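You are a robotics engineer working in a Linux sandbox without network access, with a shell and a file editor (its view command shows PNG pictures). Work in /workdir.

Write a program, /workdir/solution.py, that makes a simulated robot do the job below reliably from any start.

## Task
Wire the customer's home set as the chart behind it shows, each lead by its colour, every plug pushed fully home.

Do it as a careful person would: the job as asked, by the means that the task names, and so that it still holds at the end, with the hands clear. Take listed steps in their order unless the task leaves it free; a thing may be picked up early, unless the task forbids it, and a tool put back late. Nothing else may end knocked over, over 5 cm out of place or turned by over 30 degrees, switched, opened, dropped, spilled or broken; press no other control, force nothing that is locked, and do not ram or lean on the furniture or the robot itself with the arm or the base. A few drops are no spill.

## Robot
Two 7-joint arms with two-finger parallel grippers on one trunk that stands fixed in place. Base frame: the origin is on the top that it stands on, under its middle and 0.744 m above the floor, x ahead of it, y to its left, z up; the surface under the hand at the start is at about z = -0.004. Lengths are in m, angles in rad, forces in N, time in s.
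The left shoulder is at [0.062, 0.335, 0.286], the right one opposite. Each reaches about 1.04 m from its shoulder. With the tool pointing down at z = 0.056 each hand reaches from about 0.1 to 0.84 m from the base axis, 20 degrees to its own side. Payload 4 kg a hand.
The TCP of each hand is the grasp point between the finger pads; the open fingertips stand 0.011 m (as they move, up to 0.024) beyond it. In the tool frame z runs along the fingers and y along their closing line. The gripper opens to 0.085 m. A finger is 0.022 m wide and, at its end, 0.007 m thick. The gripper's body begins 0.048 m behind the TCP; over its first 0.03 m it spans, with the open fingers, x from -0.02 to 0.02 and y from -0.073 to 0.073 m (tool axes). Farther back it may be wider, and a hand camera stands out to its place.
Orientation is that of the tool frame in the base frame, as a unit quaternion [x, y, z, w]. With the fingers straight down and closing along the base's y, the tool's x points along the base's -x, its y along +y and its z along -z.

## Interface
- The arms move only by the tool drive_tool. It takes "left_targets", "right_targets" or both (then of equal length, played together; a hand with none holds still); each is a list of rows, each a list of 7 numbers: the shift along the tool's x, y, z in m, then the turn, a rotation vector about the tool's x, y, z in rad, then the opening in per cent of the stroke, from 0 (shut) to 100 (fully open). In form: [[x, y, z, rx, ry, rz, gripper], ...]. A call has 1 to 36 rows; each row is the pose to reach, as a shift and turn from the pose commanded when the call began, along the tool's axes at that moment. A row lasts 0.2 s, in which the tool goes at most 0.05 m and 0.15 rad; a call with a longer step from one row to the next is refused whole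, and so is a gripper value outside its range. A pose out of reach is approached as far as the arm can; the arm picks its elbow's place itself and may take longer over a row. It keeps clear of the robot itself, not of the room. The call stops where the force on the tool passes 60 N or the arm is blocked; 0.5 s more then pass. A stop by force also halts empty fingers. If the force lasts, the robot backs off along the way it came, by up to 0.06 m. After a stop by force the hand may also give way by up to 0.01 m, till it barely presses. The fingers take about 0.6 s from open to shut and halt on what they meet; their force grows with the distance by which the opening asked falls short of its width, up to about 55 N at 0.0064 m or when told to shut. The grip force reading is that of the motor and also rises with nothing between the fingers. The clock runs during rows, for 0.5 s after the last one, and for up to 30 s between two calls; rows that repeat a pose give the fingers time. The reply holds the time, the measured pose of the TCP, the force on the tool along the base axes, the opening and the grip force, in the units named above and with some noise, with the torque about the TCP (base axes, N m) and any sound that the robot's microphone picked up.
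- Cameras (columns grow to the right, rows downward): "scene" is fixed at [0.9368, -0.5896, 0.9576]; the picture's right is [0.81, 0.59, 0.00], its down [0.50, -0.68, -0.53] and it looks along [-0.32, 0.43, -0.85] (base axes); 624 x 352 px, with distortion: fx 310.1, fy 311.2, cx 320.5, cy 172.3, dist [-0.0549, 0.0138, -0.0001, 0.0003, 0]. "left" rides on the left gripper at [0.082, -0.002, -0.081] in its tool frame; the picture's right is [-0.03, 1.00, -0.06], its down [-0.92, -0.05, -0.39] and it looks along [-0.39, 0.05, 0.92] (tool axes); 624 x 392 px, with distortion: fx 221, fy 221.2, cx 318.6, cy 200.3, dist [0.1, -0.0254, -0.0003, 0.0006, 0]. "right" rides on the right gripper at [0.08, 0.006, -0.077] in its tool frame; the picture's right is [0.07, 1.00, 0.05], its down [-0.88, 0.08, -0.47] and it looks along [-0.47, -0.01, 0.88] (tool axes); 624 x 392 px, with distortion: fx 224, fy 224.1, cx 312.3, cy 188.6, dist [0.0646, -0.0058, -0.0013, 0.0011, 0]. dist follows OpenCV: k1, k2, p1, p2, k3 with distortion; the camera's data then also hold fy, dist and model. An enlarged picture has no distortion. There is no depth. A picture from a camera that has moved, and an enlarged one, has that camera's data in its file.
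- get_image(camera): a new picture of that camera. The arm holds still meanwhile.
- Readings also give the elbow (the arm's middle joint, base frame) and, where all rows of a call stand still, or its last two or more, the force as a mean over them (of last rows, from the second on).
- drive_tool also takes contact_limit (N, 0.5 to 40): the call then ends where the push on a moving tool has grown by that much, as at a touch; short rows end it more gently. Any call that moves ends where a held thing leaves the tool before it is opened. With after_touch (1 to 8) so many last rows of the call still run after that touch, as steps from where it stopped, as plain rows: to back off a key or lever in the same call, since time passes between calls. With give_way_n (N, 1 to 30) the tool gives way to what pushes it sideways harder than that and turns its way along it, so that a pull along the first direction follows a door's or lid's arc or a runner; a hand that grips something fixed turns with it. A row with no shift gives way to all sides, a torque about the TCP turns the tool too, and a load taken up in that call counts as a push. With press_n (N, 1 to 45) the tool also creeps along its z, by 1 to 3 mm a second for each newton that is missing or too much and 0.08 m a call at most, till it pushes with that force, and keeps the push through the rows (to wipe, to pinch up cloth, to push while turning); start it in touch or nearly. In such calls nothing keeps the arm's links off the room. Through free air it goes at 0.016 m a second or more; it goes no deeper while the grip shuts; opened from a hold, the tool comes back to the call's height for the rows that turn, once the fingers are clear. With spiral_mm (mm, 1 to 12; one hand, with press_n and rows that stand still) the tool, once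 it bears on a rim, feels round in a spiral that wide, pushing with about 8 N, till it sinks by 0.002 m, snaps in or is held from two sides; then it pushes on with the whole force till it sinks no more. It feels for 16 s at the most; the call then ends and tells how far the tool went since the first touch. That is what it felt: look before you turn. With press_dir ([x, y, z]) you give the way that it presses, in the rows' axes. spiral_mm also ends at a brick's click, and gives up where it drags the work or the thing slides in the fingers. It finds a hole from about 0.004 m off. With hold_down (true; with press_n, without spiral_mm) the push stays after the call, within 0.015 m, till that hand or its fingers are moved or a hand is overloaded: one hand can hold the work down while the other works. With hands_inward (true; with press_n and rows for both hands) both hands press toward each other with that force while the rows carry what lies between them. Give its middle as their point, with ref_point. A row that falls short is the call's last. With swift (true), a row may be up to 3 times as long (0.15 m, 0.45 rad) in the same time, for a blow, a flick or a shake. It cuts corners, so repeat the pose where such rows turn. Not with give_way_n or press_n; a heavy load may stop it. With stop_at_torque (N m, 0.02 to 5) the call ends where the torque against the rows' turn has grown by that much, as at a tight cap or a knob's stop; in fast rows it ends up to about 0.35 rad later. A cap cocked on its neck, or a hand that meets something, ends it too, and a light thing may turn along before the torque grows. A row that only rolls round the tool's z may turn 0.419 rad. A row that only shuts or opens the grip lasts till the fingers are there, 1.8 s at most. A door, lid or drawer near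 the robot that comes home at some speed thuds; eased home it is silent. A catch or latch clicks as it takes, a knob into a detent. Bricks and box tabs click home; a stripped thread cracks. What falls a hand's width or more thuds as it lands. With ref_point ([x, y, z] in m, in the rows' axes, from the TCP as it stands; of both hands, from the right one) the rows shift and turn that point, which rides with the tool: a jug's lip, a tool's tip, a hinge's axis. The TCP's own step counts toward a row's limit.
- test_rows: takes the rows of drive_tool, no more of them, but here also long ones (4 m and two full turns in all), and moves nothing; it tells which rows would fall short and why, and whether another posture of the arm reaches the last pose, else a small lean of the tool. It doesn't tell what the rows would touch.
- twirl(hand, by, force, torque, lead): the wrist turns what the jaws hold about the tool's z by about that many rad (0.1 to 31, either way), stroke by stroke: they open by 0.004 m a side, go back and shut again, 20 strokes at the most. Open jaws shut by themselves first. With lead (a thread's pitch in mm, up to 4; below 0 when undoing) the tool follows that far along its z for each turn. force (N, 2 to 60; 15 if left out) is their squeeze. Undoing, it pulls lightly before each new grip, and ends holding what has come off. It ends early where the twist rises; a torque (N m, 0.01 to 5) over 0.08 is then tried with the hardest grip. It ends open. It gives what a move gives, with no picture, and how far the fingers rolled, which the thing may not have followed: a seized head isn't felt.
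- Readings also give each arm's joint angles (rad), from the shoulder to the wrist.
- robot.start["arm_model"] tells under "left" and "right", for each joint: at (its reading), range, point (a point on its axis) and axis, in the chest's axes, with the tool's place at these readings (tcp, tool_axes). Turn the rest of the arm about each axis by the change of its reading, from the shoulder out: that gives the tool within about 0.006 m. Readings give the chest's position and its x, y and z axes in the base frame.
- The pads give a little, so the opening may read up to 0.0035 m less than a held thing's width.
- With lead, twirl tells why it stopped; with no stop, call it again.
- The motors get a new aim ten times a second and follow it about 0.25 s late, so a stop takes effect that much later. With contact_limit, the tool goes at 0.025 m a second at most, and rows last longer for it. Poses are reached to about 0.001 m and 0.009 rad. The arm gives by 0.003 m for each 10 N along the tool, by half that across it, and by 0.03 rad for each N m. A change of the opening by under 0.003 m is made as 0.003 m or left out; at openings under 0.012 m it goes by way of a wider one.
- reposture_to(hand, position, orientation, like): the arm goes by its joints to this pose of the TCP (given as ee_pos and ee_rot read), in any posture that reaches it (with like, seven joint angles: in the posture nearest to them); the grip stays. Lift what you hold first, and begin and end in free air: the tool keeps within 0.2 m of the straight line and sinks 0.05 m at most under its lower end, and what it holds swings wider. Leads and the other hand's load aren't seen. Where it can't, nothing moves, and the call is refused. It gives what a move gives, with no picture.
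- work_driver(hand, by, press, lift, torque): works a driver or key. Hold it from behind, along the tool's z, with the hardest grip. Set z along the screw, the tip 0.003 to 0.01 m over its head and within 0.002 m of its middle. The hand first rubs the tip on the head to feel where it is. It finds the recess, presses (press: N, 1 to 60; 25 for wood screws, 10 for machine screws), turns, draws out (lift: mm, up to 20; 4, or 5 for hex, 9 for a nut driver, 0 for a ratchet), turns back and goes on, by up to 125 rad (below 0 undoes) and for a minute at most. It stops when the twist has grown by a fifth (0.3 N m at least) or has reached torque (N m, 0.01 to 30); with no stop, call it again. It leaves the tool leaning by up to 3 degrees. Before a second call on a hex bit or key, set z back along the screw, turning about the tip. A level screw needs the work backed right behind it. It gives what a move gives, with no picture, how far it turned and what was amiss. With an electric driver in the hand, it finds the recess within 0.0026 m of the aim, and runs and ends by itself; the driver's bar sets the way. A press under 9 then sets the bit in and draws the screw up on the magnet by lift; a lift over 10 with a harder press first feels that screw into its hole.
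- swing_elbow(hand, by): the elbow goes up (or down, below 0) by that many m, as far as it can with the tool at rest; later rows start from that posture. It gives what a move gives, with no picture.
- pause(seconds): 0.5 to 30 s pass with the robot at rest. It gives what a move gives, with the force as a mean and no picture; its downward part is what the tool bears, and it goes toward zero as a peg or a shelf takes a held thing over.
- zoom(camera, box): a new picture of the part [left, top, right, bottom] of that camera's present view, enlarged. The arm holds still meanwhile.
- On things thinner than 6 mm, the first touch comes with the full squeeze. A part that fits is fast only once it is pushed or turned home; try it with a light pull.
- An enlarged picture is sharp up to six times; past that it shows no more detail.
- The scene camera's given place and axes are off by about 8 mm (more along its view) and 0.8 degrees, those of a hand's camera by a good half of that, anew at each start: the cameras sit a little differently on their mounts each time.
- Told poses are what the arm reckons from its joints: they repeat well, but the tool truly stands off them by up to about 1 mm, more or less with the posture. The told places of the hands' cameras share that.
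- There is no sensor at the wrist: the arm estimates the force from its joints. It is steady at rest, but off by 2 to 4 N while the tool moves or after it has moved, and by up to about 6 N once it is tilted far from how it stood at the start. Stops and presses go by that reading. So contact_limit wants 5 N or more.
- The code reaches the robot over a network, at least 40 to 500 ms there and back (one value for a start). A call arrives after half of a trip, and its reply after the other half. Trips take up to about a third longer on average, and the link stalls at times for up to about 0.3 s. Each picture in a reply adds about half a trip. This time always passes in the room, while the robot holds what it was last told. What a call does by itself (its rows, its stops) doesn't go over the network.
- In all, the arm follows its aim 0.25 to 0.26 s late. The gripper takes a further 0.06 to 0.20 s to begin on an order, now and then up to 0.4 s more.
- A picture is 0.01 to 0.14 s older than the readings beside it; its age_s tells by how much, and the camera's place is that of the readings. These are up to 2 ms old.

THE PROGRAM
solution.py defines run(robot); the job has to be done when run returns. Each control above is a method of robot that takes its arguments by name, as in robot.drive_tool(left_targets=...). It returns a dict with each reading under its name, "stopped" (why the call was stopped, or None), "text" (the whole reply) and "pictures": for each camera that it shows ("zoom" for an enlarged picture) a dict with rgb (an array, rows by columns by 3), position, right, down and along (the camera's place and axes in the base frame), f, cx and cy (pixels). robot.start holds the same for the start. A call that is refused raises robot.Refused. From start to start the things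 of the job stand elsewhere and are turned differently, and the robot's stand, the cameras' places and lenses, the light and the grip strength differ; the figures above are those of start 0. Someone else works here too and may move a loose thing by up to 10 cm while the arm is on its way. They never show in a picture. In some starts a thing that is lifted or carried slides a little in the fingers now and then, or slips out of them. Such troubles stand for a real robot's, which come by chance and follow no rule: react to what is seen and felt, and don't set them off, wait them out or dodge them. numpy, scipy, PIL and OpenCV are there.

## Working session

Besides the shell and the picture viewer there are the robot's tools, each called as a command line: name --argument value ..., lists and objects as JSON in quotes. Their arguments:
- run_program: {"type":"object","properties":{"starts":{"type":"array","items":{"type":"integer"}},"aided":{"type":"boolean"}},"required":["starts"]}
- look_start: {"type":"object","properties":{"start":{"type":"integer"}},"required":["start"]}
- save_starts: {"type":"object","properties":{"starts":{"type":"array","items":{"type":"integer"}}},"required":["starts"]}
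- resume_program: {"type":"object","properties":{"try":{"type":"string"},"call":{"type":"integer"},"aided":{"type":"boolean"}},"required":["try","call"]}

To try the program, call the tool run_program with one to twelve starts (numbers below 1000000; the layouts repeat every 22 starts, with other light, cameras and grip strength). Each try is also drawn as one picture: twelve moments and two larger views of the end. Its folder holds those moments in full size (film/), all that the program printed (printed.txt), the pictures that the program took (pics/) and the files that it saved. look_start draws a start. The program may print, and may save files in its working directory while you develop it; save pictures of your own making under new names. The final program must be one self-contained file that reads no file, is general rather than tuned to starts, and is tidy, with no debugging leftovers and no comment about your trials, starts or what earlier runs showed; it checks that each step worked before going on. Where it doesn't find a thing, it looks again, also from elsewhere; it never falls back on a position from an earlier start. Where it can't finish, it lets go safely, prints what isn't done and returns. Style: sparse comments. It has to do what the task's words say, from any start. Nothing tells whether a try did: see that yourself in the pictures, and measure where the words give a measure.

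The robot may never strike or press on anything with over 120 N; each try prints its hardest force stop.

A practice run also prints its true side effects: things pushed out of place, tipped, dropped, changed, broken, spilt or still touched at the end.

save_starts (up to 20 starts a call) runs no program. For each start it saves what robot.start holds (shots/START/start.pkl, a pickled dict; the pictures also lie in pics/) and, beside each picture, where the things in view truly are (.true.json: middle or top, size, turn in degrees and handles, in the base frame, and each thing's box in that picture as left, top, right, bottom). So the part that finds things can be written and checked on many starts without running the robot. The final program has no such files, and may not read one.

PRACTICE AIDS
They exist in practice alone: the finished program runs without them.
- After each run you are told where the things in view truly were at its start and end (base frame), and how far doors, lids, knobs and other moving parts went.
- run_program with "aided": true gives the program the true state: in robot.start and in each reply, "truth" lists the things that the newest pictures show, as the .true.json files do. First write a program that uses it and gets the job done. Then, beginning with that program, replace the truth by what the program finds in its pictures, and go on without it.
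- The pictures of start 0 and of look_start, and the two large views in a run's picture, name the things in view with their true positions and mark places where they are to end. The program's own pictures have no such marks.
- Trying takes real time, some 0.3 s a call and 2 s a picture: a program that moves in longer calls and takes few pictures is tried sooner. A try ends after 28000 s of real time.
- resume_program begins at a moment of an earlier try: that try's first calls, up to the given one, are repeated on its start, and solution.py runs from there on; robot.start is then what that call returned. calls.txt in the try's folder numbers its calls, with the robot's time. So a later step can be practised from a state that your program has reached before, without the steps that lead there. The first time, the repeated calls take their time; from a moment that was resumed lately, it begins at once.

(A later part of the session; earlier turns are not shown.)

```bash
cd /workdir && cat src/j_job.py
```

```text
# The job

LOOKOUTS = ((0.44, 0, 0.49, 0, 0.25), (0.4, 0.03, 0.48, -0.7, 0.2), (0.48, 0.05, 0.47, -1.35, 0.15),
            (0.58, 0.02, 0.45, -1.0, 0.25), (0.57, 0, 0.45, 0, 0.2), (0.58, -0.02, 0.45, 1.0, 0.25),
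            (0.5, -0.04, 0.47, 1.4, 0.15))
HOVER, LEAD_IN, CATCH = 0.062, 0.018, 0.0043
ROUNDS = 80
PATIENCE = 3  # moves of one plug, after which less handy ways are tried


class Job:
    def __init__(self, robot):
        self.readings = dict(robot.start)
        self.arms = [Arm(robot, name, self.readings) for name in ("left", "right")]
        self.wall = self.bench = self.spare = self.floor = self.agenda = None
        self.loose, self.setbacks, self.phantoms, self.hauls = {}, [], [], []
        self.tries = collections.Counter()
        self.chance = np.random.default_rng(0)

    # Getting about

    def rest_pose(self, arm, out=0.2, z=0.3):
        along = (0.42 * arm.side - self.wall.point(out, 0, 0)[1]) / self.wall.along[1]
        return hand_pose(self.wall.point(out, along, z), 0, 0.3)

    def overhead(self, pose):
        out, along, _ = self.bench.local(pose[:3])
        return hand_pose(self.bench.point(min(out, 0.03), along, 0.23), 0, 0.25)

    def route(self, arm, pose):
        """Takes the empty hand to a pose: straight if it can, else high over the devices."""
        opening = max(arm.opening, float(arm.read("grip_width")))
        if self.bench.clears(steps([arm.pose, pose], 0.3), opening).all():
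            with contextlib.suppress(OutOfReach):
                return arm.travel(pose)
        try:
            arm.travel(self.overhead(arm.pose), self.overhead(pose), pose)
        except OutOfReach:
            arm.unwind([self.overhead(arm.pose), self.rest_pose(arm)], self.bench)
            raise

    def rest(self, arm):
        if np.linalg.norm(arm.pose - self.rest_pose(arm)) > 0.05:
            self.route(arm, self.rest_pose(arm))

    def go(self, arm, pose):
        self.rest(self.arms[arm is self.arms[0]])
        self.route(arm, pose)

    def nearer_arm(self, point):
        return self.arms[int(point[1] < 0)]

    def arm_for(self, socket):
        return max(self.arms, key=lambda arm: (socket in arm.sockets, arm is self.nearer_arm(socket.centre)))

    def vantage(self, arm, point, spread=(np.zeros(3),), tilts=(0.1, 0.2, 0.3, 0.42)):
        """Poses near a point, as far out and as upright as the arm easily manages."""
        arm.opening = 0.085
        for rise, back, tilt in itertools.product((0, 0.02, 0.05), np.arange(0, 0.2, 0.015), tilts):
            middle = point + rise * UP - back * self.wall.normal
            poses = [hand_pose(middle + shift, self.wall.heading, tilt + 3 * rise) for shift in spread]
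            if arm.slack(poses).min() > 0.004 and self.bench.clears(poses, arm.opening).all():
                return poses
        raise OutOfReach(f"the {arm.name} arm cannot look there")

    def ease_up(self, arm, pose):
        """Raises the hand gently, shedding a lead that has caught on a finger."""
        for shake in (0.02, -0.04, 0.05, -0.06):
            with contextlib.suppress(Trouble):
                return arm.travel(pose, pace=0.5, contact_limit=7)
            if not self.readings["stopped"]:
                return
            note("caught", force=arm.read("force"))
            across = level(arm.pose[5] + np.pi / 2)
            aside = np.copysign(shake, arm.read("force") @ across if shake > 0 else -arm.read("force") @ across)
            slack = shifted(arm.pose, aside / 2 * across - 0.2 * self.bench.local(arm.pose[:3])[2] * UP)
            if self.bench.clears([slack], arm.opening)[0]:
                with contextlib.suppress(Trouble):
                    arm.travel(slack, pace=0.3, contact_limit=7)
        raise Trouble(f"the {arm.name} hand is caught")

    def let_go(self, arm):
        if arm.opening == 0:
            arm.grip(max(float(arm.read("grip_width")) + 0.007, 0.012))
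        height = self.bench.local(arm.pose[:3])[2]
        if height < 0.08:
            across = axes_of(arm.pose)[:, 1]
            self.ease_up(arm, shifted(arm.pose, (0.095 - height) * unit(UP - across[2] * across)))

    def withdraw(self, arm):
        self.let_go(arm)
        _, along, height = self.bench.local(arm.pose[:3])
        if height < 0.2:
            self.ease_up(arm, *self.vantage(arm, self.bench.point(0.08, max(along, -0.05), 0.22)))

    # Finding things

    def orient(self):
        """Looks about from above the partition to calibrate the cameras and find the set."""
        arms, lanes, views = self.arms, (0.15, -0.37), ([], [])
        move_both(arms, [hand_pose([*a.pose[:2], max(0.425, a.pose[2])], a.pose[5]) for a in arms])
        move_both(arms, [hand_pose([*a.pose[:2], 0.5], a.pose[5], tilt, 0.0) for a, tilt in zip(arms, (0.35, 0.21))])
        for arm, lane in zip(arms, lanes):
            pose = hand_pose([0.44, lane, 0.49], 0, 0.25)
            arm.reposture(pose, arm.postures(pose[None])[0][0, 7])
        for sway in (0, -0.05, 0.05):
            for x, y, z, heading, tilt in LOOKOUTS:
                move_both(arms, [hand_pose([x, lane + y + sway, z], heading, tilt, 0.0) for lane in lanes])
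                for arm, seen in zip(arms, views):
                    seen.append(arm.look())
            with contextlib.suppress(Trouble):
                (arms[0].mount, left), (arms[1].mount, right) = map(calibrate, views)
                cloud = np.vstack([left, right])
                self.wall = arms[0].wall = arms[1].wall = Wall(cloud, views[0] + views[1])
                self.bench = Bench(self.wall, cloud)
                break
        else:
            raise Trouble("the set and its chart were not found")
        move_both(arms, [hand_pose([0.52, 0.42 * arm.side, 0.5], 0, 0.25) for arm in arms])
        for arm in arms:
            arm.travel(self.rest_pose(arm, 0.13, 0.47), self.rest_pose(arm))
        return views[0] + views[1]

    def map_sockets(self):
        bench, sightings = self.bench, {arm: [] for arm in self.arms}
        for offset, height in ((0, 0.115), (0.028, 0.1), (0.014, 0.13)):
            for arm in self.arms:
                for along in np.arange(-0.04 - offset, bench.length + 0.09 + 3 * offset, 0.056)[::-arm.side]:
                    face = bench.point(0, along, SOCKET_HEIGHT)
                    if arm.serves(face, 0.05):
                        with contextlib.suppress(OutOfReach):
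                            self.go(arm, *self.vantage(arm, bench.point(0.085, along, height)))
                            view = arm.look(face, 0.24)
                            sightings[arm] += [(view, *blob) for blob in socket_blobs(view, face, bench.heading)]
            sockets = locate_sockets(sum(sightings.values(), []), bench)
            if sorted(s.shape for s in sockets) == sorted(2 * [kind.socket for kind in KINDS.values()]):
                break
        else:
            raise Trouble(f"found {len(sockets)} sockets, which do not match the leads")
        bench.align(sockets)
        for arm, seen in sightings.items():
            arm.cast = colour_cast([view for view, *_ in seen], bench) if seen else 0.0
            for socket in (socket for socket in sockets if arm.serves(socket.centre)):
                places = [on_level(view.eye, place, socket.centre[2]) for view, _, place in seen]
                places = [place for place in places if np.linalg.norm(place - socket.centre) < 0.004]
                arm.sockets[socket] = np.median(places or [socket.centre], 0)

    def read_wiring(self, views):
        bench = self.bench
        for heading in (1.2, -1.2, 0):
            with contextlib.suppress(Trouble):
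                return read_chart(views, self.wall, bench.sockets)
            for along in np.linspace(0, bench.length, 6):
                pose = hand_pose(bench.point(-0.04, along, 0.36), heading, 0.2, 0.0)
                self.go(self.nearer_arm(pose), pose)
                views.append(self.nearer_arm(pose).look())
        return read_chart(views, self.wall, bench.sockets)

    def open_sockets(self, colour=None):
        return [s for s in self.bench.sockets if not s.filled and colour in (None, s.colour)]

    def doubt(self, plug, records=None):
        """How often something has gone wrong with a plug in this place."""
        return sum(other.colour == plug.colour and np.linalg.norm(other.middle - plug.middle) < 0.02
                   for other in (self.setbacks if records is None else records))

    def cable_end(self, views, plug):
        """A stand-in for the unseen plug at the other end of this plug's cable."""
        before, *_, end = self.bench.spot(follow_cable(nearest_view(views, [plug]), self.bench, plug)[-5:])
        return self.bench.lying(plug.colour, 2 * end - before, np.arctan2(*(before - end)[1::-1]))

    def survey(self):
        """Finds a loose plug for each open socket; a lead's left end belongs in its left socket."""
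        bench, views, self.loose = self.bench, [], {}
        out, aside = self.chance.uniform((0.06, -0.04), (0.1, 0.04))
        first = min(self.arms, key=lambda arm: arm.pose[2])
        for along in aside + np.linspace(0.02, bench.length, 4)[::-first.side]:
            arm = self.nearer_arm(bench.point(out, along))
            self.go(arm, *self.vantage(arm, bench.point(out, along, 0.24), tilts=(0.28, 0.42)))
            views.append(arm.look(bench.point(0.14, along), 0.56))
        colours = [colour for colour in COLOURS if self.open_sockets(colour)]
        plugs = distinct([plug for view in views for colour in colours for plug in find_plugs(view, bench, colour)])
        for plug in plugs:
            plug.score -= 0.12 * self.doubt(plug, self.phantoms) + 0.12 * (bench.local(plug.middle)[0] < 0.006)
        for colour in colours:
            sockets = self.open_sockets(colour)
            ends = [plug for plug in bench.plugged() + distinct(plugs) if plug.colour == colour]
            ends = [plug for plug in ends if np.linalg.norm(plug.tail - ends[0].tail) < CABLE_LENGTH]
            if len(ends) == 1:
                ends.append(self.cable_end(views, ends[0]))
            ends = ends[2 - len(sockets):2]
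            left = sum(level(plug.heading + np.pi / 2) for plug in ends) + 0.5 * bench.along
            self.loose.update(zip(sockets, sorted(ends, key=lambda plug: plug.place([0.1, 0, 0]) @ left)))
        self.floor = Floor(bench, views, self.loose)

    def close_views(self, arm, spot):
        """Looks at a spot on the table from three sides."""
        bench, views = self.bench, []
        out, along, _ = bench.local(spot + self.chance.uniform(-0.012, 0.012, 3))
        spread = [-0.045 * bench.along, 0.045 * bench.along, 0.04 * bench.normal]
        for pose in self.vantage(arm, bench.point(max(out - 0.08, 0.01), max(along, -0.05), 0.11), spread):
            self.go(arm, pose)
            views.append(arm.look(spot, 0.2))
        return views

    def seat(self, arm, socket, gap=0.0):
        """The plug as it sits `gap` short of home, by this arm's own sight of the socket."""
        centre = arm.sockets[socket] + gap * self.bench.normal
        return Plug(socket.colour, np.r_[centre, self.bench.heading, 0, 0, np.median(self.bench.sizes)])

    def check(self, arm, socket):
        """Looks whether a socket holds its plug, and how far short of home."""
        seat = self.seat(arm, socket)
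        self.go(arm, *self.vantage(arm, seat.place([0.045, self.chance.uniform(-0.01, 0.01), 0.08])))
        view = arm.look(seat.middle, 0.12)
        seen = max((fit_plug(self.seat(arm, socket, gap), [view], self.bench, GUIDED, 0.002) for gap in (0, CATCH)),
                   key=lambda plug: plug.score)
        socket.gap, aside, _ = (seen.state[:3] - seat.state[:3]) @ seat.axes
        socket.filled = seen.score > LEAST_SCORE / 2 and abs(aside) < 0.002
        socket.home, socket.tugged = socket.home and socket.filled and socket.gap < 0.0022, False
        note("seated", score=seen.score, off=np.r_[socket.gap, aside], plug=seen, socket=self.bench.sockets.index(socket))

    # Planning

    def can_insert(self, arm, grasps, socket, leeway=0.0):
        before, home = ([grasp.closed().hand_for(self.seat(arm, socket, gap)) for grasp in grasps]
                        for gap in (LEAD_IN, 2 * leeway))
        return (arm.slack(before) > -leeway) & self.bench.clears(home)

    def pushing_grasps(self, arm, socket):
        """The grasps in which an arm can push home a plug that stands in a socket, best first."""
        plug, grasps = self.seat(arm, socket, socket.gap), []
        for tilt, behind in itertools.product((0.08, 0.15, 0.21, 0.26, 0.3), (0.018, 0.022, 0.026)):
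            pose = hand_pose(plug.place([behind - 0.016 * tilt, 0, 0.016]), plug.heading, tilt)
            grasps.append(Grasp(pose, plug, plug.kind.body[1], plug.kind.body[1] + 0.006, True))
        return list(itertools.compress(grasps, self.can_insert(arm, grasps, socket)))

    def share_out(self):
        """Leaves a socket that only one arm can fill to that arm."""
        for socket, (arm, other) in itertools.product(self.bench.sockets, itertools.permutations(self.arms)):
            if socket in arm.sockets and socket in other.sockets:
                if self.pushing_grasps(other, socket) and not self.pushing_grasps(arm, socket):
                    del arm.sockets[socket]

    def handiness(self, arm, plugs, fills=True):
        """How well an arm gets at these plugs: under 1 not at all, over 4 to plug them straight in."""
        square, outward = np.transpose([(plug.heading, arm.bearing(plug.middle)) for plug in plugs])
        askew, crosswise = square + wrap(self.bench.heading - square).clip(-0.6, 0.6), wrap(2 * (square - outward)) / 2
        trials = [hands_on(plugs, askew, tilt, askew) for tilt in (0, 0.13, 0.26)]
        for tilt, play in ((0.45, 0.3), (0.55, 0.6), (0.55, np.pi)):
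            headings = outward + crosswise - crosswise.clip(-play, play)
            trials.append(hands_on(plugs, headings, tilt, headings + (outward - headings).clip(-0.25, 0.25)))
        slack = np.array([arm.slack(trial) for trial in trials])
        direct = ((slack[:3] > 0) & [self.bench.clears(trial, 0.026) for trial in trials[:3]]).any(0)
        direct &= (np.abs(askew) < WIDEST_TURN) & fills
        worth = np.dot((1, 1, 1, 0.4), slack[2:] > 0) + 4.2 * direct + 15 * slack[1].clip(-0.01, 0.02)
        return np.where([arm.serves(plug.middle, 0.03) for plug in plugs], worth, -9)

    def spare_places(self):
        """The best places for a plug in each lane along the row, and which arm can take or lay one there."""
        def dummies(places):
            return [bench.lying("white", spot, bench.heading) for spot in bench.spot(places)]

        bench, places, takes, lays = self.bench, [], [], []
        lanes = 1j * np.arange(-0.1, bench.length + 0.1, 0.02)
        for arm in self.arms:
            served = lanes[arm.serves(bench.spot(0.065 + lanes).T)]
            outs = [np.where(self.handiness(arm, dummies(out + 0.01 + served)) > 4, out, 0.035) for out in (0.05, 0.065)]
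< truncated lines 269-384 >
... costs += 40 * np.maximum(min(place.real, 0.05) - places.real, 0)
        costs += 10 * np.abs((places - place).real) + (4 if hauling else 12) * np.abs((places - place).imag - whim)
        astray = between(np.delete(agenda.places[agenda.numbers], number), place, places).sum(1)
        costs += self.floor.crowding(plug.colour, places)
        costs += (0.15 if hauling else 1) * (TANGLE * astray + agenda.strain(number, places - mate, 1))
        costs += self.chance.uniform(0, 0.15 * self.tries[socket], len(costs))
        costs += 9 * ~bench.holds(np.array([goal.middle for goal in goals]))
        for batch in np.array_split(np.argsort(costs), len(costs) // 250 + 1):
            batch = batch[arm.serves(poses[batch].T, 0.03) & bench.clears(poses[batch], grasp.opening)
                          & (arm.slack(poses[batch]) > 0.001)]
            if len(batch):
                handiness = np.max([self.handiness(other, [goals[i] for i in batch], socket in other.sockets)
                                    for other in self.arms], 0)
                for best in batch[np.argsort(costs[batch] - 0.3 * handiness)[:12]]:
                    if arm.spans(self.aloft(grasp, poses[best]), poses[best]):
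                        note("goal", goal=goals[best])
                        return poses[best]
        raise OutOfReach("there is no better place for it")

    # Handling

    def take(self, arm, grasp, onward, push=None):
        """Closes the fingers on a plug, once a last look shows it still in its place."""
        plug = grasp.plug
        arm.opening = grasp.opening + 0.02
        self.go(arm, shifted(grasp.pose, HOVER * UP))
        arm.get_ready(grasp.pose, onward, push=push)
        view = arm.look(plug.middle, 0.13)
        again = fit_plug(plug, [view], self.bench, LYING, 0.002)
        shift = np.linalg.norm((again.middle - plug.middle)[:2])
        note("hover", score=again.score, shift=(again.middle - plug.middle) @ plug.axes)
        if (np.linalg.norm(grasp.tip - plug.middle) < 0.045 and view.hand_mask()[plug.mask(view)].mean() < 0.4
                and (again.score < 0.35 * plug.score or again.score > 0.6 and shift > 0.003)):
            raise Trouble("it has moved")
        arm.opening = grasp.opening
        if not arm.move(shifted(grasp.pose, 0.018 * UP), pace=0.3, contact_limit=7):
            arm.move(grasp.pose, pace=0.06, contact_limit=6)
        if self.readings["stopped"]:
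            note("touch", short=arm.pose[2] - grasp.pose[2])
            if arm.pose[2] - grasp.pose[2] > 0.004:
                raise Trouble("the fingers met something")
        width = arm.grip(0)
        note("grip", width=width, wanted=grasp.width, off=arm.pose - grasp.pose)
        if not 0.0008 < width < grasp.widest:
            raise Trouble(f"the fingers closed to {width:.4f} m")
        if grasp.width > 0.012 and abs(width - plug.kind.body[2] * plug.state[6]) < 0.0007:
            plug.state[5] = np.pi / 2
        grasp.square = grasp.square and not plug.on_side and abs(width + 0.0002 - grasp.width) < 0.0013
        if grasp.square and plug.kind.socket != "round":
            self.bench.rescale((width + 0.0002) / grasp.width)
        grasp.pose, grasp.width = arm.pose, width
        if 0.01 < width < 0.024 and np.linalg.norm(grasp.tip - plug.middle) < 0.03:
            grasp.plug = grasp.closed().plug

    def holds_well(self, arm, grasp, socket):
        """Looks how far along the plug the fingers hold it, and whether it can go in that way."""
        plug = grasp.plug
        seen = fit_plug(plug, [arm.look(plug.middle, 0.1)], self.bench, GUIDED)
        slid = (seen.middle - plug.middle) @ plug.axes[:, 0]
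        note("inhand", score=seen.score, off=slid)
        if seen.score > LEAST_SCORE and abs(slid) > 0.001:
            plug.state[:3] += slid * plug.axes[:, 0]
        return self.can_insert(arm, [grasp], socket, 0.001)[0]

    def aloft(self, grasp, pose):
        """The pose above this one at which the plug is over the others and clear of the devices."""
        out = self.bench.local(grasp.plug_at(pose).state[:3])[0]
        back = np.clip(LEAD_IN - out, 0, LEAD_IN) * self.bench.normal
        return shifted(pose, back + (0.08 - self.bench.local(pose[:3])[2]) * UP)

    def tow(self, arm, far):
        """Draws in the far plug at the other end of the held one's lead, by lifting the lead high."""
        start, (out, along, _) = arm.pose, self.bench.local(arm.pose[:3])
        far_out, far_along, _ = self.bench.local(far.middle)
        back = np.clip(far_out - np.sqrt(max(0.3 ** 2 - (far_along - along) ** 2, 0)), -0.125, 0) - out
        high = np.r_[self.bench.point(out, along, 0.32), start[3:]]
        try:
            with contextlib.suppress(OutOfReach):
                arm.travel(high, shifted(high, back * self.bench.normal), pace=0.5, contact_limit=12)
            note("tow", height=self.bench.local(arm.pose[:3])[2], seen=arm.look() and 0)
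        finally:
            arm.travel(np.r_[start[:2], arm.pose[2:]], start, pace=0.5)

    def carry(self, arm, grasp, goal, far=None):
        """Takes the held plug to a goal, sliding it out first from beneath plugs that are in."""
        bench, plug = self.bench, grasp.plug
        start = grasp.pose
        if any(np.linalg.norm((other.middle - plug.middle)[:2]) < 0.05 for other in bench.plugged()):
            back = np.clip(0.055 - bench.local(plug.state[:3])[0], 0, 0.035)
            with contextlib.suppress(Trouble):
                arm.travel(shifted(start, back * bench.normal + 0.008 * UP), pace=0.2, contact_limit=8)
            start = arm.pose
        for last in (False, True):
            try:
                if bench.local(arm.pose[:3])[2] < 0.07:
                    arm.travel(self.aloft(grasp, arm.pose), pace=0.3, contact_limit=12)
                arm.travel(self.aloft(grasp, goal), pace=0.5, contact_limit=12)
                break
            except Trouble:
                note("snag")
                for socket in bench.sockets:
                    socket.tugged |= socket.filled and abs(bench.local(socket.centre)[1] - bench.local(arm.pose[:3])[1]) < 0.15
                if last or arm.read("grip_width") < grasp.width / 2:
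                    with contextlib.suppress(Trouble):
                        arm.travel(np.r_[start[:2], arm.pose[2], start[3:]], pace=0.5, contact_limit=12)
                    raise
        if far:
            self.tow(arm, far)
        if arm.read("grip_width") < min(grasp.width, 0.012) / 2:
            raise Trouble("it slipped from the fingers")
        arm.get_ready(goal)
        arm.move(goal, pace=0.12, contact_limit=8)

    def put_down(self, arm, grasp):
        out, _, height = self.bench.local(grasp.plug_at(arm.pose).state[:3])
        down = shifted(arm.pose, (0.007 - height) * UP)
        for pose in (shifted(down, max(least - out, 0) * self.bench.normal) for least in (0.04, LEAD_IN)):
            if arm.follow(arm.joints[None], pose)[1][0] > ARM_MARGIN:
                arm.move(pose, pace=0.12, contact_limit=7)
                break

    def press(self, arm, grasp, socket, outside):
        """Pushes the held plug harder and harder until it snaps in, unless it stays `outside` short of home.

        Returns how far short of home it got.
        """
        normal, aim = self.bench.normal, grasp.hand_for(self.seat(arm, socket, CATCH))
        phase = np.linspace(0, 2 * np.pi, 17)[:, None]
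        rocking = np.c_[np.zeros((17, 3)), 0.012 * np.sin(2 * phase) * self.bench.along + 0.012 * np.sin(phase) * UP]

        def push(force, rock=False):
            nonlocal aim
            held = grasp.plug_at(arm.pose)
            held.state[3:6] = self.bench.heading, 0, 0
            wanted = grasp.hand_for(held) - arm.give(force * normal)
            path = steps([arm.pose, arm.pose + wanted - aim], 0.06)
            roomy = over(arm.room(arm.joints[None])[0], 1.5 * ARM_MARGIN, ARM_MARGIN)
            stopped = arm.drive(path + (list(path[-1] + roomy * rocking) if rock else 2 * path[-1:]))
            aim = arm.pose if stopped else wanted
            gap = (grasp.plug_at(arm.pose).state[:3] - arm.sockets[socket]) @ normal
            note("push", gap=gap, force=arm.read("force") @ normal, snapped=arm.snapped, asked=force)
            return gap

        arm.snapped = False
        if arm.move(aim, pace=0.05):
            aim = arm.pose
        for force in (10, 16, 22, 28, 36, 46):
            gap = push(force, rock=force > 30)
            if arm.snapped or gap < -0.0015 or force > 10 and gap > outside:
                break
        if arm.snapped:
            push(np.clip(force, 16, 28))
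        push(0)
        socket.home = arm.snapped
        return 0.0 if arm.snapped else gap

    def insert(self, arm, grasp, socket):
        """Feels for the socket at several heights and pushes the held plug in."""
        def trial(rise):
            held = replace(grasp, pose=shifted(grasp.pose, rise * UP))
            arm.move(held.hand_for(self.seat(arm, socket, LEAD_IN - 0.003)), pace=0.1)
            gaps[rise] = self.press(arm, held, socket, outside)
            return gaps[rise] < outside

        if self.readings["stopped"] or abs(arm.read("grip_width") - grasp.width) > 0.001:
            raise Trouble("it did not get to the socket")
        note("before", plug=grasp.plug_at(arm.pose), socket=arm.sockets[socket])
        gaps, outside = {}, grasp.plug.kind.nose[0] - 0.0022
        if not any(map(trial, (0, 0.0012, -0.0012, 0.0024, -0.0024))):
            outside = max(gaps.values()) - 0.0018
            if min(gaps.values()) > outside or not trial(min(gaps, key=gaps.get)):
                raise Trouble("it does not enter the socket")

    def attempt(self, socket, arm, place, plugging):
        """Plugs a plug in, or lays it where that can be done later."""
        plug, grasp = self.loose[socket], None
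        note("attempt", arm=arm.name, plug=plug, socket=self.bench.sockets.index(socket), free=plugging, place=place)
        if self.doubt(plug) % 3 < 2:
            views = self.close_views(arm, plug.place([0.03, 0, 0]))
            seen = locate_plug(plug, views, self.bench)
            note("fitted", plug=seen)
            if seen.score > LEAST_SCORE:
                if np.linalg.norm(seen.middle - self.bench.seated(socket).middle) < 0.008:
                    return self.check(self.arm_for(socket), socket)
                plug = seen
                plug.settle(self.bench.table, np.mean([view.eye for view in views], 0))
                with contextlib.suppress(OutOfReach):
                    grasp = self.plan_grasp(arm, socket, plug, plug.tail, views, plugging and socket in arm.sockets)
            elif plug.score:
                self.phantoms.append(plug)
                raise Trouble("it is not where it seemed to be")
        if grasp is None or grasp.cost > 4 and not self.doubt(plug):
            arm, grasp = self.plan_haul(socket, plug)
        note("grasp", grasp=grasp)
        self.take(arm, grasp, self.aloft(grasp, grasp.pose))
        grasp.square = grasp.square and self.holds_well(arm, grasp, socket)
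        try:
            self.carry(arm, grasp, grasp.hand_for(self.seat(arm, socket, LEAD_IN)) if grasp.square
                       else self.resting_pose(arm, grasp, socket, place), self.far_mate(socket))
            if grasp.square:
                self.insert(arm, grasp, socket)
                socket.filled = True
        except Trouble:
            self.put_down(arm, grasp)
            raise
        finally:
            self.let_go(arm)
            if grasp.square:
                self.check(arm, socket)

    def push_home(self, socket):
        """Takes a plug that stands proud of its socket in a deep grip and pushes it again."""
        arm = self.arm_for(socket)
        note("again", socket=self.bench.sockets.index(socket))
        socket.pushes += 1
        grasps = self.pushing_grasps(arm, socket)
        if not grasps:
            raise OutOfReach("the plug cannot be pushed again")
        grasp = grasps[0]
        try:
            self.take(arm, grasp, grasp.hand_for(self.seat(arm, socket)), push=self.bench.normal)
            self.press(arm, grasp, socket, grasp.plug.kind.nose[0])
        finally:
            self.let_go(arm)
            self.check(arm, socket)
        socket.home |= socket.filled and socket.gap < 0.0015

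    def step(self):
        """Does the next thing; tells whether all is done."""
        for arm in self.arms:
            self.withdraw(arm)
        sockets = self.bench.sockets
        for socket in sockets:
            if socket.tugged:
                self.check(self.arm_for(socket), socket)
        proud = [s for s in sockets if s.filled and not s.home and s.pushes < 4]
        if proud:
            self.push_home(proud[0])
        elif self.open_sockets():
            self.survey()
            note("survey", plugs=list(self.loose.values()), numbers=[sockets.index(s) for s in self.loose], missing=len(self.open_sockets()) - sum(p.score > 0 for p in self.loose.values()), filled=[s.filled for s in sockets])
            if self.loose:
                socket, *move = self.choose()
                try:
                    self.attempt(socket, *move)
                except Trouble:
                    self.setbacks.append(self.loose[socket])
                    raise
                finally:
                    self.tries[socket] = 0 if socket.filled else self.tries[socket] + 1
        else:
            note("final")
            for socket in sockets:
                self.check(self.arm_for(socket), socket)
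            return all(socket.home or socket.filled and socket.pushes >= 4 for socket in sockets)
        return False

    def wire(self):
        views = self.orient()
        self.map_sockets()
        for socket, colour in zip(self.bench.sockets, self.read_wiring(views)):
            socket.colour = colour
        note("mapped", bench=self.bench, wall=self.wall, mounts={a.name: a.mount for a in self.arms}, sockets={a.name: list(a.sockets.values()) for a in self.arms})
        self.plug_all()

    def plug_all(self):
        self.share_out()
        self.spare = self.spare_places()
        for _ in range(ROUNDS):
            try:
                if self.step():
                    break
            except Exception as trouble:
                note("trouble", why=str(trouble), error=trouble)


def run(robot):
    job = Job(robot)
    try:
        job.wire()
    except Trouble as trouble:
        print(f"The set is not wired: {trouble}.")
    if job.bench:
        for arm in job.arms:
            with contextlib.suppress(Trouble, robot.Refused):
                job.withdraw(arm)
                job.rest(arm)
        for number, socket in enumerate(job.bench.sockets, 1):
            if not socket.home:
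                print(f"Not done: the {socket.colour} plug is not home in socket {number}.")
```

```bash
cd /workdir && cat src/a_base.py src/c_arm.py
```

```text
"""Wires the home set: reads the chart, finds the sockets, and plugs in each lead by its colour."""
import collections
import contextlib
import functools
import itertools
from dataclasses import dataclass, replace

import cv2
import numpy as np
from scipy import ndimage
from scipy.optimize import least_squares, linear_sum_assignment
from scipy.sparse.csgraph import dijkstra
from scipy.spatial.transform import Rotation

UP = np.array([0.0, 0.0, 1.0])
COLOURS = ("black", "green", "blue", "red", "yellow", "white")


class Trouble(Exception):
    """A step did not work."""


class OutOfReach(Trouble):
    """An arm cannot get to a pose."""


# Geometry. A pose is [x, y, z, lean about x, lean about y, heading]; at zero the fingers point
# down and the hand's camera is on the far side.

def unit(v):
    return v / np.maximum(np.linalg.norm(v, axis=-1, keepdims=True), 1e-12)


def turn(vector):
    return Rotation.from_rotvec(vector).as_matrix()


def level(heading):
    return np.array([np.cos(heading), np.sin(heading), 0.0])


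def wrap(angle):
    return (angle + np.pi) % (2 * np.pi) - np.pi


def axes_of(pose):
    return turn(pose[..., 3:] * (1 - UP)) @ turn(pose[..., 3:] * UP) @ np.diag([1.0, -1.0, -1.0])


def pose_of(point, axes):
    lean = unit(np.cross(axes[:, 2], UP)) * np.arccos(np.clip(-axes[2, 2], -1, 1))
    ahead = turn(lean).T @ axes[:, 0]
    return np.r_[point, lean[:2], np.arctan2(ahead[1], ahead[0])]


def hand_pose(point, heading, tilt=0.0, towards=None):
    towards = heading if towards is None else towards
    return np.r_[point, tilt * np.sin(towards), -tilt * np.cos(towards), wrap(heading)]


def shifted(pose, shift):
    return pose + np.r_[shift, 0, 0, 0]


def steps(poses, pace=1.0):
    path = []
    for a, b in zip(poses, poses[1:]):
        size = max(np.linalg.norm((b - a)[:3]) / 0.035, np.linalg.norm((b - a)[3:]) / 0.12)
        path.extend(np.linspace(a, b, int(size / pace) + 2)[1:])
    return path


def grid(origin, row_axis, rows, column_axis, columns):
    return origin + rows[:, None, None] * row_axis + columns[None, :, None] * column_axis


def on_level(eye, point, z):
    """Where the ray from an eye through a point meets a level plane."""
    return eye + (point - eye) * (z - eye[2]) / (point - eye)[2]


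def peak(values):
    """Index of the greatest value, refined by a parabola."""
    i = int(np.clip(np.argmax(values), 1, len(values) - 2))
    a, b, c = values[i - 1:i + 2]
    return i + np.clip((a - c) / min(2 * (a - 2 * b + c), -1e-9), -1, 1)


def first_of_each(values):
    return np.sort(np.unique(values, return_index=True)[1])


def finger_reach(opening):
    """How far the fingertips stand beyond the TCP; they swing on a parallel linkage."""
    return np.sqrt(0.0575 ** 2 - (opening / 2 - 0.0057) ** 2) - 0.0332


def finger_parts(opening):
    """The corners of each finger's pad, the pad's backing and the linkage, in the tool's axes."""
    sections = [(11, [(0, 0), (7, 0), (7, -37.5), (0, -37.5)]),
                (7.5, [(7, -6), (14, -12), (20, -42), (7, -42)]),
                (14, [(1, -40), (8, -37), (31, -44), (48, -75), (1, -75)]),
                (20, [(0, -43), (5, -38), (14, -40), (16, -50), (0, -50)])]
    parts = [np.array([(x, y, z) for x in (-half, half) for y, z in outline]) / 1000
             + [0, opening / 2, finger_reach(opening)] for half, outline in sections]
    parts[3] = np.vstack([parts[3], [(x, y, -0.07) for x in (-0.02, 0.02) for y in (0.005, 0.03)]])
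    return parts + [part * [1, -1, 1] for part in parts]


@functools.cache
def hand_points(opening):
    """Points along the edges of the fingers and of the hand with its camera."""
    palm = list(itertools.product((-0.04, 0.11), (-0.06, 0.06), (-0.07, -0.2)))
    return np.vstack([np.linspace(a, b, 13) for part in finger_parts(opening) + [palm]
                      for a, b in itertools.combinations(part, 2) if a[0] == b[0]])


# Arms

UPPER_ARM, FOREARM, HAND = 0.4207, 0.3144, 0.3095
JOINT_LOW = np.array([-3.05, -2.2, -3.05, 0.15, -3.05, 0.08, -3.08])
JOINT_HIGH = np.array([3.05, 2.2, 3.05, 2.55, 3.05, 2.1, 3.08])
JOINT_STIFFNESS = np.array([1200] * 4 + [280] * 3)
# Upper arm (0), forearm (1) and wrist (2) as bent tubes: share of the length, outward bend, radius.
LINK_SHAPES = [(0, (0.5, 0.58, 0.68, 0.8, 1), (0, 0.012, 0.025, 0.028, 0.026), (0.046, 0.046, 0.046, 0.044, 0.046)),
               (0, (0.5, 0.58, 0.68, 0.8, 1), (0.02, 0.04, 0.056, 0.056, 0.05), (0.038, 0.038, 0.038, 0.037, 0.038)),
               (1, (0, 0.4, 0.7, 1), (-0.026, -0.022, 0, 0), (0.046, 0.043, 0.038, 0.045)),
               (2, (0, 1), (0, 0), (0.06, 0.06))]
ARM_MARGIN = 0.003
WASHED_OUT = 224  # a picture as bright as this is taken again
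OVERLAP = 0.12  # how far an arm works beyond the robot's middle


class Arm:
    """One arm, with a model of its links to keep them off the partition it reaches over."""

    def __init__(self, robot, name, readings):
        self.robot, self.name, self.readings = robot, name, readings
        self.side = 1 if name == "left" else -1
        self.shoulder = np.array([0.06, 0.33 * self.side, 0.2855])
        self.signs = np.array([-self.side, 1, self.side, 1, self.side, 1, self.side])
        self.mount, self.cast = np.zeros(6), 0.0
        self.opening = 0.085
        self.wall = None
        self.sockets = {}
        self.snapped = False

    def read(self, what):
        return np.array(self.readings[f"{self.name}_{what}"], float)

    @property
    def pose(self):
        return pose_of(self.read("ee_pos"), Rotation.from_quat(self.read("ee_rot")).as_matrix())

    @property
    def joints(self):
        return self.read("joint angles") * self.signs

    def serves(self, point, extra=0.0):
        return point[1] * self.side > -OVERLAP - extra

    def bearing(self, points):
        return np.arctan2(*(points - self.shoulder).T[1::-1])

    def links(self, joints):
        offsets = {1: [0, 0.0117 * self.side, 0], 2: [0, -0.0127 * self.side, UPPER_ARM],
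                   4: [0, 0, FOREARM], 6: [0, 0, HAND]}
        frame = np.tile(np.eye(3), (len(joints), 1, 1))
        points, hinges = [np.tile(self.shoulder, (len(joints), 1))], []
        for k, axis in enumerate((2, 1, 2, 1, 2, 1, 2)):
            hinges.append(frame[:, :, axis])
            frame = frame @ turn(joints[:, k, None] * np.eye(3)[axis])
            points.append(points[-1] + frame @ np.array(offsets.get(k, [0.0, 0.0, 0.0])))
        return np.stack(points, 1), np.stack(hinges, 1), frame * [-1, -1, 1]

    def room(self, joints):
        """Gap between the links and the partition; a joint near its stop counts as a small gap."""
        points, hinges, _ = self.links(joints)
        outward = hinges[:, 3] * self.side
        ends = [(points[:, 2], points[:, 3] + 0.0127 * outward),
                (points[:, 3], points[:, 5]), (points[:, 5], points[:, 7])]
        gaps = [0.03 * np.minimum(joints - JOINT_LOW, JOINT_HIGH - joints).min(1)]
        for link, share, bend, radius in LINK_SHAPES:
            bend, radius = (np.interp(np.linspace(0, 1, 32), share, v)[:, None] for v in (bend, radius))
            balls = np.linspace(*ends[link], 32) + bend[..., None] * outward
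            gaps.append((self.wall.distance(balls) - radius).min(0) if self.wall else np.ones(len(joints)))
        return np.min(gaps, 0)

    def follow(self, joints, poses):
        """Where the joints go on a short way to these poses, and the room that is left there."""
        goal = axes_of(poses)
        for _ in range(3):
            points, hinges, frame = self.links(joints)
            twist = Rotation.from_matrix(goal @ frame.swapaxes(1, 2)).as_rotvec()
            error = np.c_[poses[..., :3] - points[:, 7], twist]
            motion = np.concatenate([np.cross(hinges, points[:, 7:] - points[:, :7]), hinges], 2)
            gram = motion.swapaxes(1, 2) @ motion + 1e-5 * np.eye(6)
            joints = joints + (motion @ np.linalg.solve(gram, error[..., None]))[..., 0]
        return joints, np.where(np.abs(error).max(1) < 0.002, self.room(joints), -1.0)

    def postures(self, poses):
        """For each pose a fan of elbow-up postures, and their room."""
        swivel = np.tile(np.linspace(-1.05, 1.05, 15), len(poses))[:, None]
        poses = np.repeat(poses, 15, 0)
        goal = axes_of(poses)
        wrist = poses[:, :3] - HAND * goal[:, :, 2] - self.shoulder
        span, line = np.linalg.norm(wrist, axis=1, keepdims=True), unit(wrist)
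        along = np.minimum((UPPER_ARM ** 2 - FOREARM ** 2 + span ** 2) / (2 * span), 0.42)
        above = unit(UP - line * line[:, 2:])
        out = np.cos(swivel) * above + np.sin(swivel) * np.cross(line, above)
        elbow = along * line + np.sqrt(UPPER_ARM ** 2 - along ** 2) * out
        frame, joints = np.tile(np.eye(3), (len(poses), 1, 1)), []
        for link in (elbow, wrist - elbow, goal[:, :, 2]):
            x, y, z = np.einsum("nji,nj->in", frame, link)
            joints += [np.arctan2(y, x), np.arctan2(np.hypot(x, y), z)]
            frame = frame @ Rotation.from_euler("ZY", np.transpose(joints[-2:])).as_matrix()
        x, y, _ = np.einsum("nji,nj->in", frame, -goal[:, :, 0])
        joints, room = self.follow(np.transpose(joints + [np.arctan2(y, x)]), poses)
        return joints.reshape(-1, 15, 7), room.reshape(-1, 15)

    def slack(self, poses):
        """Room to spare at each pose in the best posture; positive where it can be reached."""
        return self.postures(np.array(poses))[1].max(1) - ARM_MARGIN - 0.001

    def spans(self, *poses):
        """Whether the hand can go through these poses in one posture."""
        joints, least = (v[0] for v in self.postures(poses[0][None]))
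        for pose in steps(poses):
            joints, room = self.follow(joints, pose)
            least = np.minimum(least, room)
        return least.max() > ARM_MARGIN + 0.001

    def give(self, force):
        """How far the hand yields to a force on it."""
        points, hinges, frame = (v[0] for v in self.links(self.joints[None]))
        motion = np.c_[np.cross(hinges, points[7] - points[:7]), hinges]
        bend = (motion[:, :3] @ force / JOINT_STIFFNESS) @ motion
        return shifted(bend, 0.0003 * frame[:, 2] * (frame[:, 2] @ force))

    def rows(self, path):
        here, axes = self.pose[:3], axes_of(self.pose)
        path = np.array(path)
        twist = Rotation.from_matrix(axes.T @ axes_of(path)).as_rotvec()
        opening = np.full(len(path), np.clip(self.opening / 0.085 * 100, 0, 100))
        return {f"{self.name}_targets": np.c_[(path[:, :3] - here) @ axes, twist, opening].tolist()}

    def drive(self, path, **options):
        """Plays a path; returns why it was stopped, if it was."""
        for first in range(0, len(path), 24):
            self.readings.update(self.robot.drive_tool(**self.rows(path[first:first + 24]), **options))
            self.snapped |= "snap" in self.readings["text"]
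            if self.readings["stopped"]:
                break
        return self.readings["stopped"]

    def move(self, *poses, pace=1.0, **options):
        return self.drive(steps([self.pose, *poses, poses[-1]], pace), **options)

    def grip(self, opening):
        self.opening = opening
        self.drive([self.pose] * 3)
        return float(self.read("grip_width"))

    def prepare(self, path, push=None, margin=ARM_MARGIN):
        """Swings the elbow to suit a path; returns the room at each step as far as it then gets."""
        now = self.joints
        fan = np.vstack([now, self.postures(self.pose[None])[0][0]])
        swing = np.min([self.follow(joints, self.pose)[1] for joints in np.linspace(now, fan, 6)], 0)
        margin = np.clip(swing[0] - 0.0005, -0.01, margin)
        joints, rooms = fan, np.zeros((len(path), len(fan)))
        for step, pose in enumerate(path):
            joints, rooms[step] = self.follow(joints, pose)
        clear = np.logical_and.accumulate(rooms > margin) & np.r_[True, swing[1:] > margin]
        worth = np.log(np.where(clear, rooms, 1).min(0).clip(0.001, 0.012)) - 0.1 * np.abs(fan - now).max(1)
        worth[0] += 0.3
        if push is not None:
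            # The wrist's motors limit a push; it is strongest where two of them share the load.
            points, hinges, _ = self.links(joints)
            worth -= 15 * np.abs(np.cross(hinges[:, 4:], points[:, 7:] - points[:, 4:7]) @ push).max(1)
        best = int(np.argmax(worth + 10 * clear.sum(0)))
        if best:
            self.swing_elbow(now, fan[best])
        return rooms[clear[:, best], best]

    def get_ready(self, *poses, push=None):
        """Takes a posture in which the hand can go through these poses without an elbow swing."""
        path = steps([self.pose, *poses])
        if all(len(self.prepare(path, push, margin)) < len(path) for margin in (ARM_MARGIN, ARM_MARGIN / 2)):
            raise OutOfReach(f"the {self.name} arm has no room there")

    def travel(self, *poses, pace=1.0, **options):
        """Goes through the poses, swinging the elbow wherever the room runs out."""
        path = steps([self.pose, *poses], pace)
        while path:
            rooms = self.prepare(path)
            count = len(rooms)
            if count == 0:
                raise OutOfReach(f"the {self.name} arm cannot get there over the partition")
            if count < len(path) and rooms.max() > 2 * ARM_MARGIN:
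                count = np.flatnonzero(rooms > 2 * ARM_MARGIN)[-1] + 1
            leg, path = path[:count], path[count:]
            if self.drive(leg + leg[-1:], **options):
                raise Trouble(f"the {self.name} arm was stopped: {self.readings['stopped']}")

    def swing_elbow(self, now, goal):
        """Changes posture in steps small enough for the hand to stay where it is."""
        pose = self.pose
        stray = np.linalg.norm(self.links((now + goal)[None] / 2)[0][0, 7] - pose[:3])
        for joints in np.linspace(now, goal, 2 + int(np.sqrt(stray / 0.003)))[1:]:
            self.reposture(pose, self.follow(joints[None], pose)[0][0])

    def unwind(self, poses, bench):
        """Goes by the joints to one of these poses; for when no straight way is left."""
        ways = np.linspace(self.joints, self.postures(np.array(poses))[0].reshape(-1, 7), 30, axis=1)
        rooms = self.room(ways.reshape(-1, 7)).reshape(len(ways), -1)
        for k in np.argsort(np.ptp(ways, axis=1).sum(1) - 100 * rooms[:, -1]):
            points, _, frames = self.links(ways[k])
            path = np.array([*map(pose_of, points[:, 7], frames)])
            if (rooms[k, -1] > 2 * ARM_MARGIN and rooms[k].min() > min(rooms[k, 0], ARM_MARGIN) - 0.0005
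                    and path[:, 2].min() > min(path[0, 2], 0.15) - 0.002 and bench.clears(path, self.opening).all()):
                return self.reposture(path[-1], ways[k, -1])

    def reposture(self, pose, joints):
        self.readings.update(self.robot.reposture_to(
            hand=self.name, position=pose[:3].tolist(), like=(joints * self.signs).tolist(),
            orientation=Rotation.from_matrix(axes_of(pose)).as_quat().tolist()))

    def look(self, at=None, across=None):
        """A picture of the whole view, or of about `across` metres around a point."""
        first = self.robot.start["pictures"][self.name]
        height, width = first["rgb"].shape[:2]
        middle, size = np.zeros(2), width
        if at is not None:
            at = axes_of(self.pose).T @ (at - self.pose[:3])
            at = Rotation.from_quat(self.robot.start[f"{self.name}_ee_rot"]).apply(at)
            at += self.robot.start[f"{self.name}_ee_pos"]
            lens = View(first, self.mount)
            flat = (lens.project(at) - lens.centre) / lens.f
            middle = lens.centre + lens.f * flat * (1 + first.get("dist", [0])[0] * flat @ flat)
            size = np.clip(across * lens.f / abs((at - lens.eye) @ lens.axes[:, 2]), 104, width)
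        size = np.array([size, size * (height - 4) / width]).astype(int)
        corner = np.clip(middle - size / 2, 0, [width, height] - size).astype(int)
        box, pictures = [*corner.tolist(), *(corner + size).tolist()], {}
        for _ in range(6):
            if min(pictures, default=255) > WASHED_OUT:
                picture = self.robot.zoom(camera=self.name, box=box)["pictures"]["zoom"]
                pictures[np.median(picture["rgb"])] = picture
        return View(pictures[min(pictures)], self.mount, self.pose, self.read("grip_width"), self.cast)


def move_both(arms, poses):
    for arm, pose in zip(arms, poses):
        pose[5] = arm.pose[5] + wrap(pose[5] - arm.pose[5])
    count = max(len(steps([arm.pose, pose])) for arm, pose in zip(arms, poses))
    rows = {}
    for arm, pose in zip(arms, poses):
        rows.update(arm.rows([*np.linspace(arm.pose, pose, count + 1)[1:], pose]))
    arms[0].readings.update(arms[0].robot.drive_tool(**rows))
    if arms[0].readings["stopped"]:
        raise Trouble(f"the arms were stopped: {arms[0].readings['stopped']}")
```

```bash
cd /workdir && cat lg.py; cat devlog.py; cat runs/033_start149/calls.txt; cat runs/033_start149/printed.txt; ls runs/033_start149 runs/033_start149/film
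```

```text
import pickle,cv2,numpy as np,glob
def read(d):
    f=open(d+'/log.pkl','rb'); out=[]
    while True:
        try: n,kw,r=pickle.load(f)
        except Exception: return out
        for p in r.get('pictures',{}).values(): p['rgb']=cv2.imdecode(np.frombuffer(p['rgb'],np.uint8),1)
        out.append((n,kw,r))
def extra(r): return [l for l in r.get('text','').split('\n') if not l.startswith(('left_','right_','clock','chest')) and 'joints allow' not in l]


# ---- development wrapper
import pickle, traceback, time as _time
np.set_printoptions(precision=4, suppress=True, linewidth=200)
cv2.setNumThreads(1)
def _plain(v):
    if isinstance(v, (list, tuple)): return [_plain(x) for x in v]
    if isinstance(v, dict): return {k: _plain(x) for k, x in v.items()}
    if isinstance(v, (Plug, Grasp, Bench, Wall, Socket)): return {'__c': type(v).__name__, **_plain(vars(v))}
    if isinstance(v, Exception): return '' if isinstance(v, Trouble) else repr(v) + str([(f.name, f.lineno) for f in traceback.extract_tb(v.__traceback__)[1:]])
    return v
def note(what, **kw):
    pickle.dump(('note', what, dict(_plain(kw), cpu=_time.process_time())), _Rec.f); _Rec.f.flush()
class _Rec:
    def __init__(s, r):
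        s.r = r; s.start = r.start; s.Refused = r.Refused; _Rec.f = open('log.pkl', 'wb'); s.n = 0; s.truth = None
        s.save('start', {}, r.start)
    def save(s, name, kw, rep):
        rep = dict(rep, n=s.n); rep['pictures'] = {k: dict(p, rgb=cv2.imencode('.jpg', p['rgb'], [cv2.IMWRITE_JPEG_QUALITY, 95, cv2.IMWRITE_JPEG_SAMPLING_FACTOR, cv2.IMWRITE_JPEG_SAMPLING_FACTOR_444])[1].tobytes()) for k, p in rep.get('pictures', {}).items()}
        pickle.dump((name, kw, rep), s.f); s.f.flush(); s.truth = rep.get('truth')
    def __getattr__(s, name):
        def call(**kw):
            s.n += 1
            try: rep = getattr(s.r, name)(**kw)
            except s.Refused as e:
                s.save(name, kw, {'refused': str(e)}); raise
            s.save(name, kw, rep); return rep
        return call
_run = run
def run(robot):
    try: _run(_Rec(robot))
    except Exception as e: print('CRASH', repr(e), [(f.name, f.lineno) for f in traceback.extract_tb(e.__traceback__)[1:]])
1 1.4 s drive_tool
2 2.8 s drive_tool
3 12.0 s reposture_to
CRASH Refused('it found no way there; nothing moved') [('run', 2158), ('wire', 2137), ('orient', 1600), ('reposture', 458), ('call', 2193), ('call', 68), ('_answer', 54)]
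runs/033_start149:
calls.txt
film
film.png
log.pkl
pics
printed.txt
solution.py

runs/033_start149/film:
00_0s.png
01_0s.png
02_0s.png
03_12s.png
04_12s.png
05_12s.png
06_12s.png
07_12s.png
08_12s.png
09_12s.png
10_12s.png
11_12s.png
```

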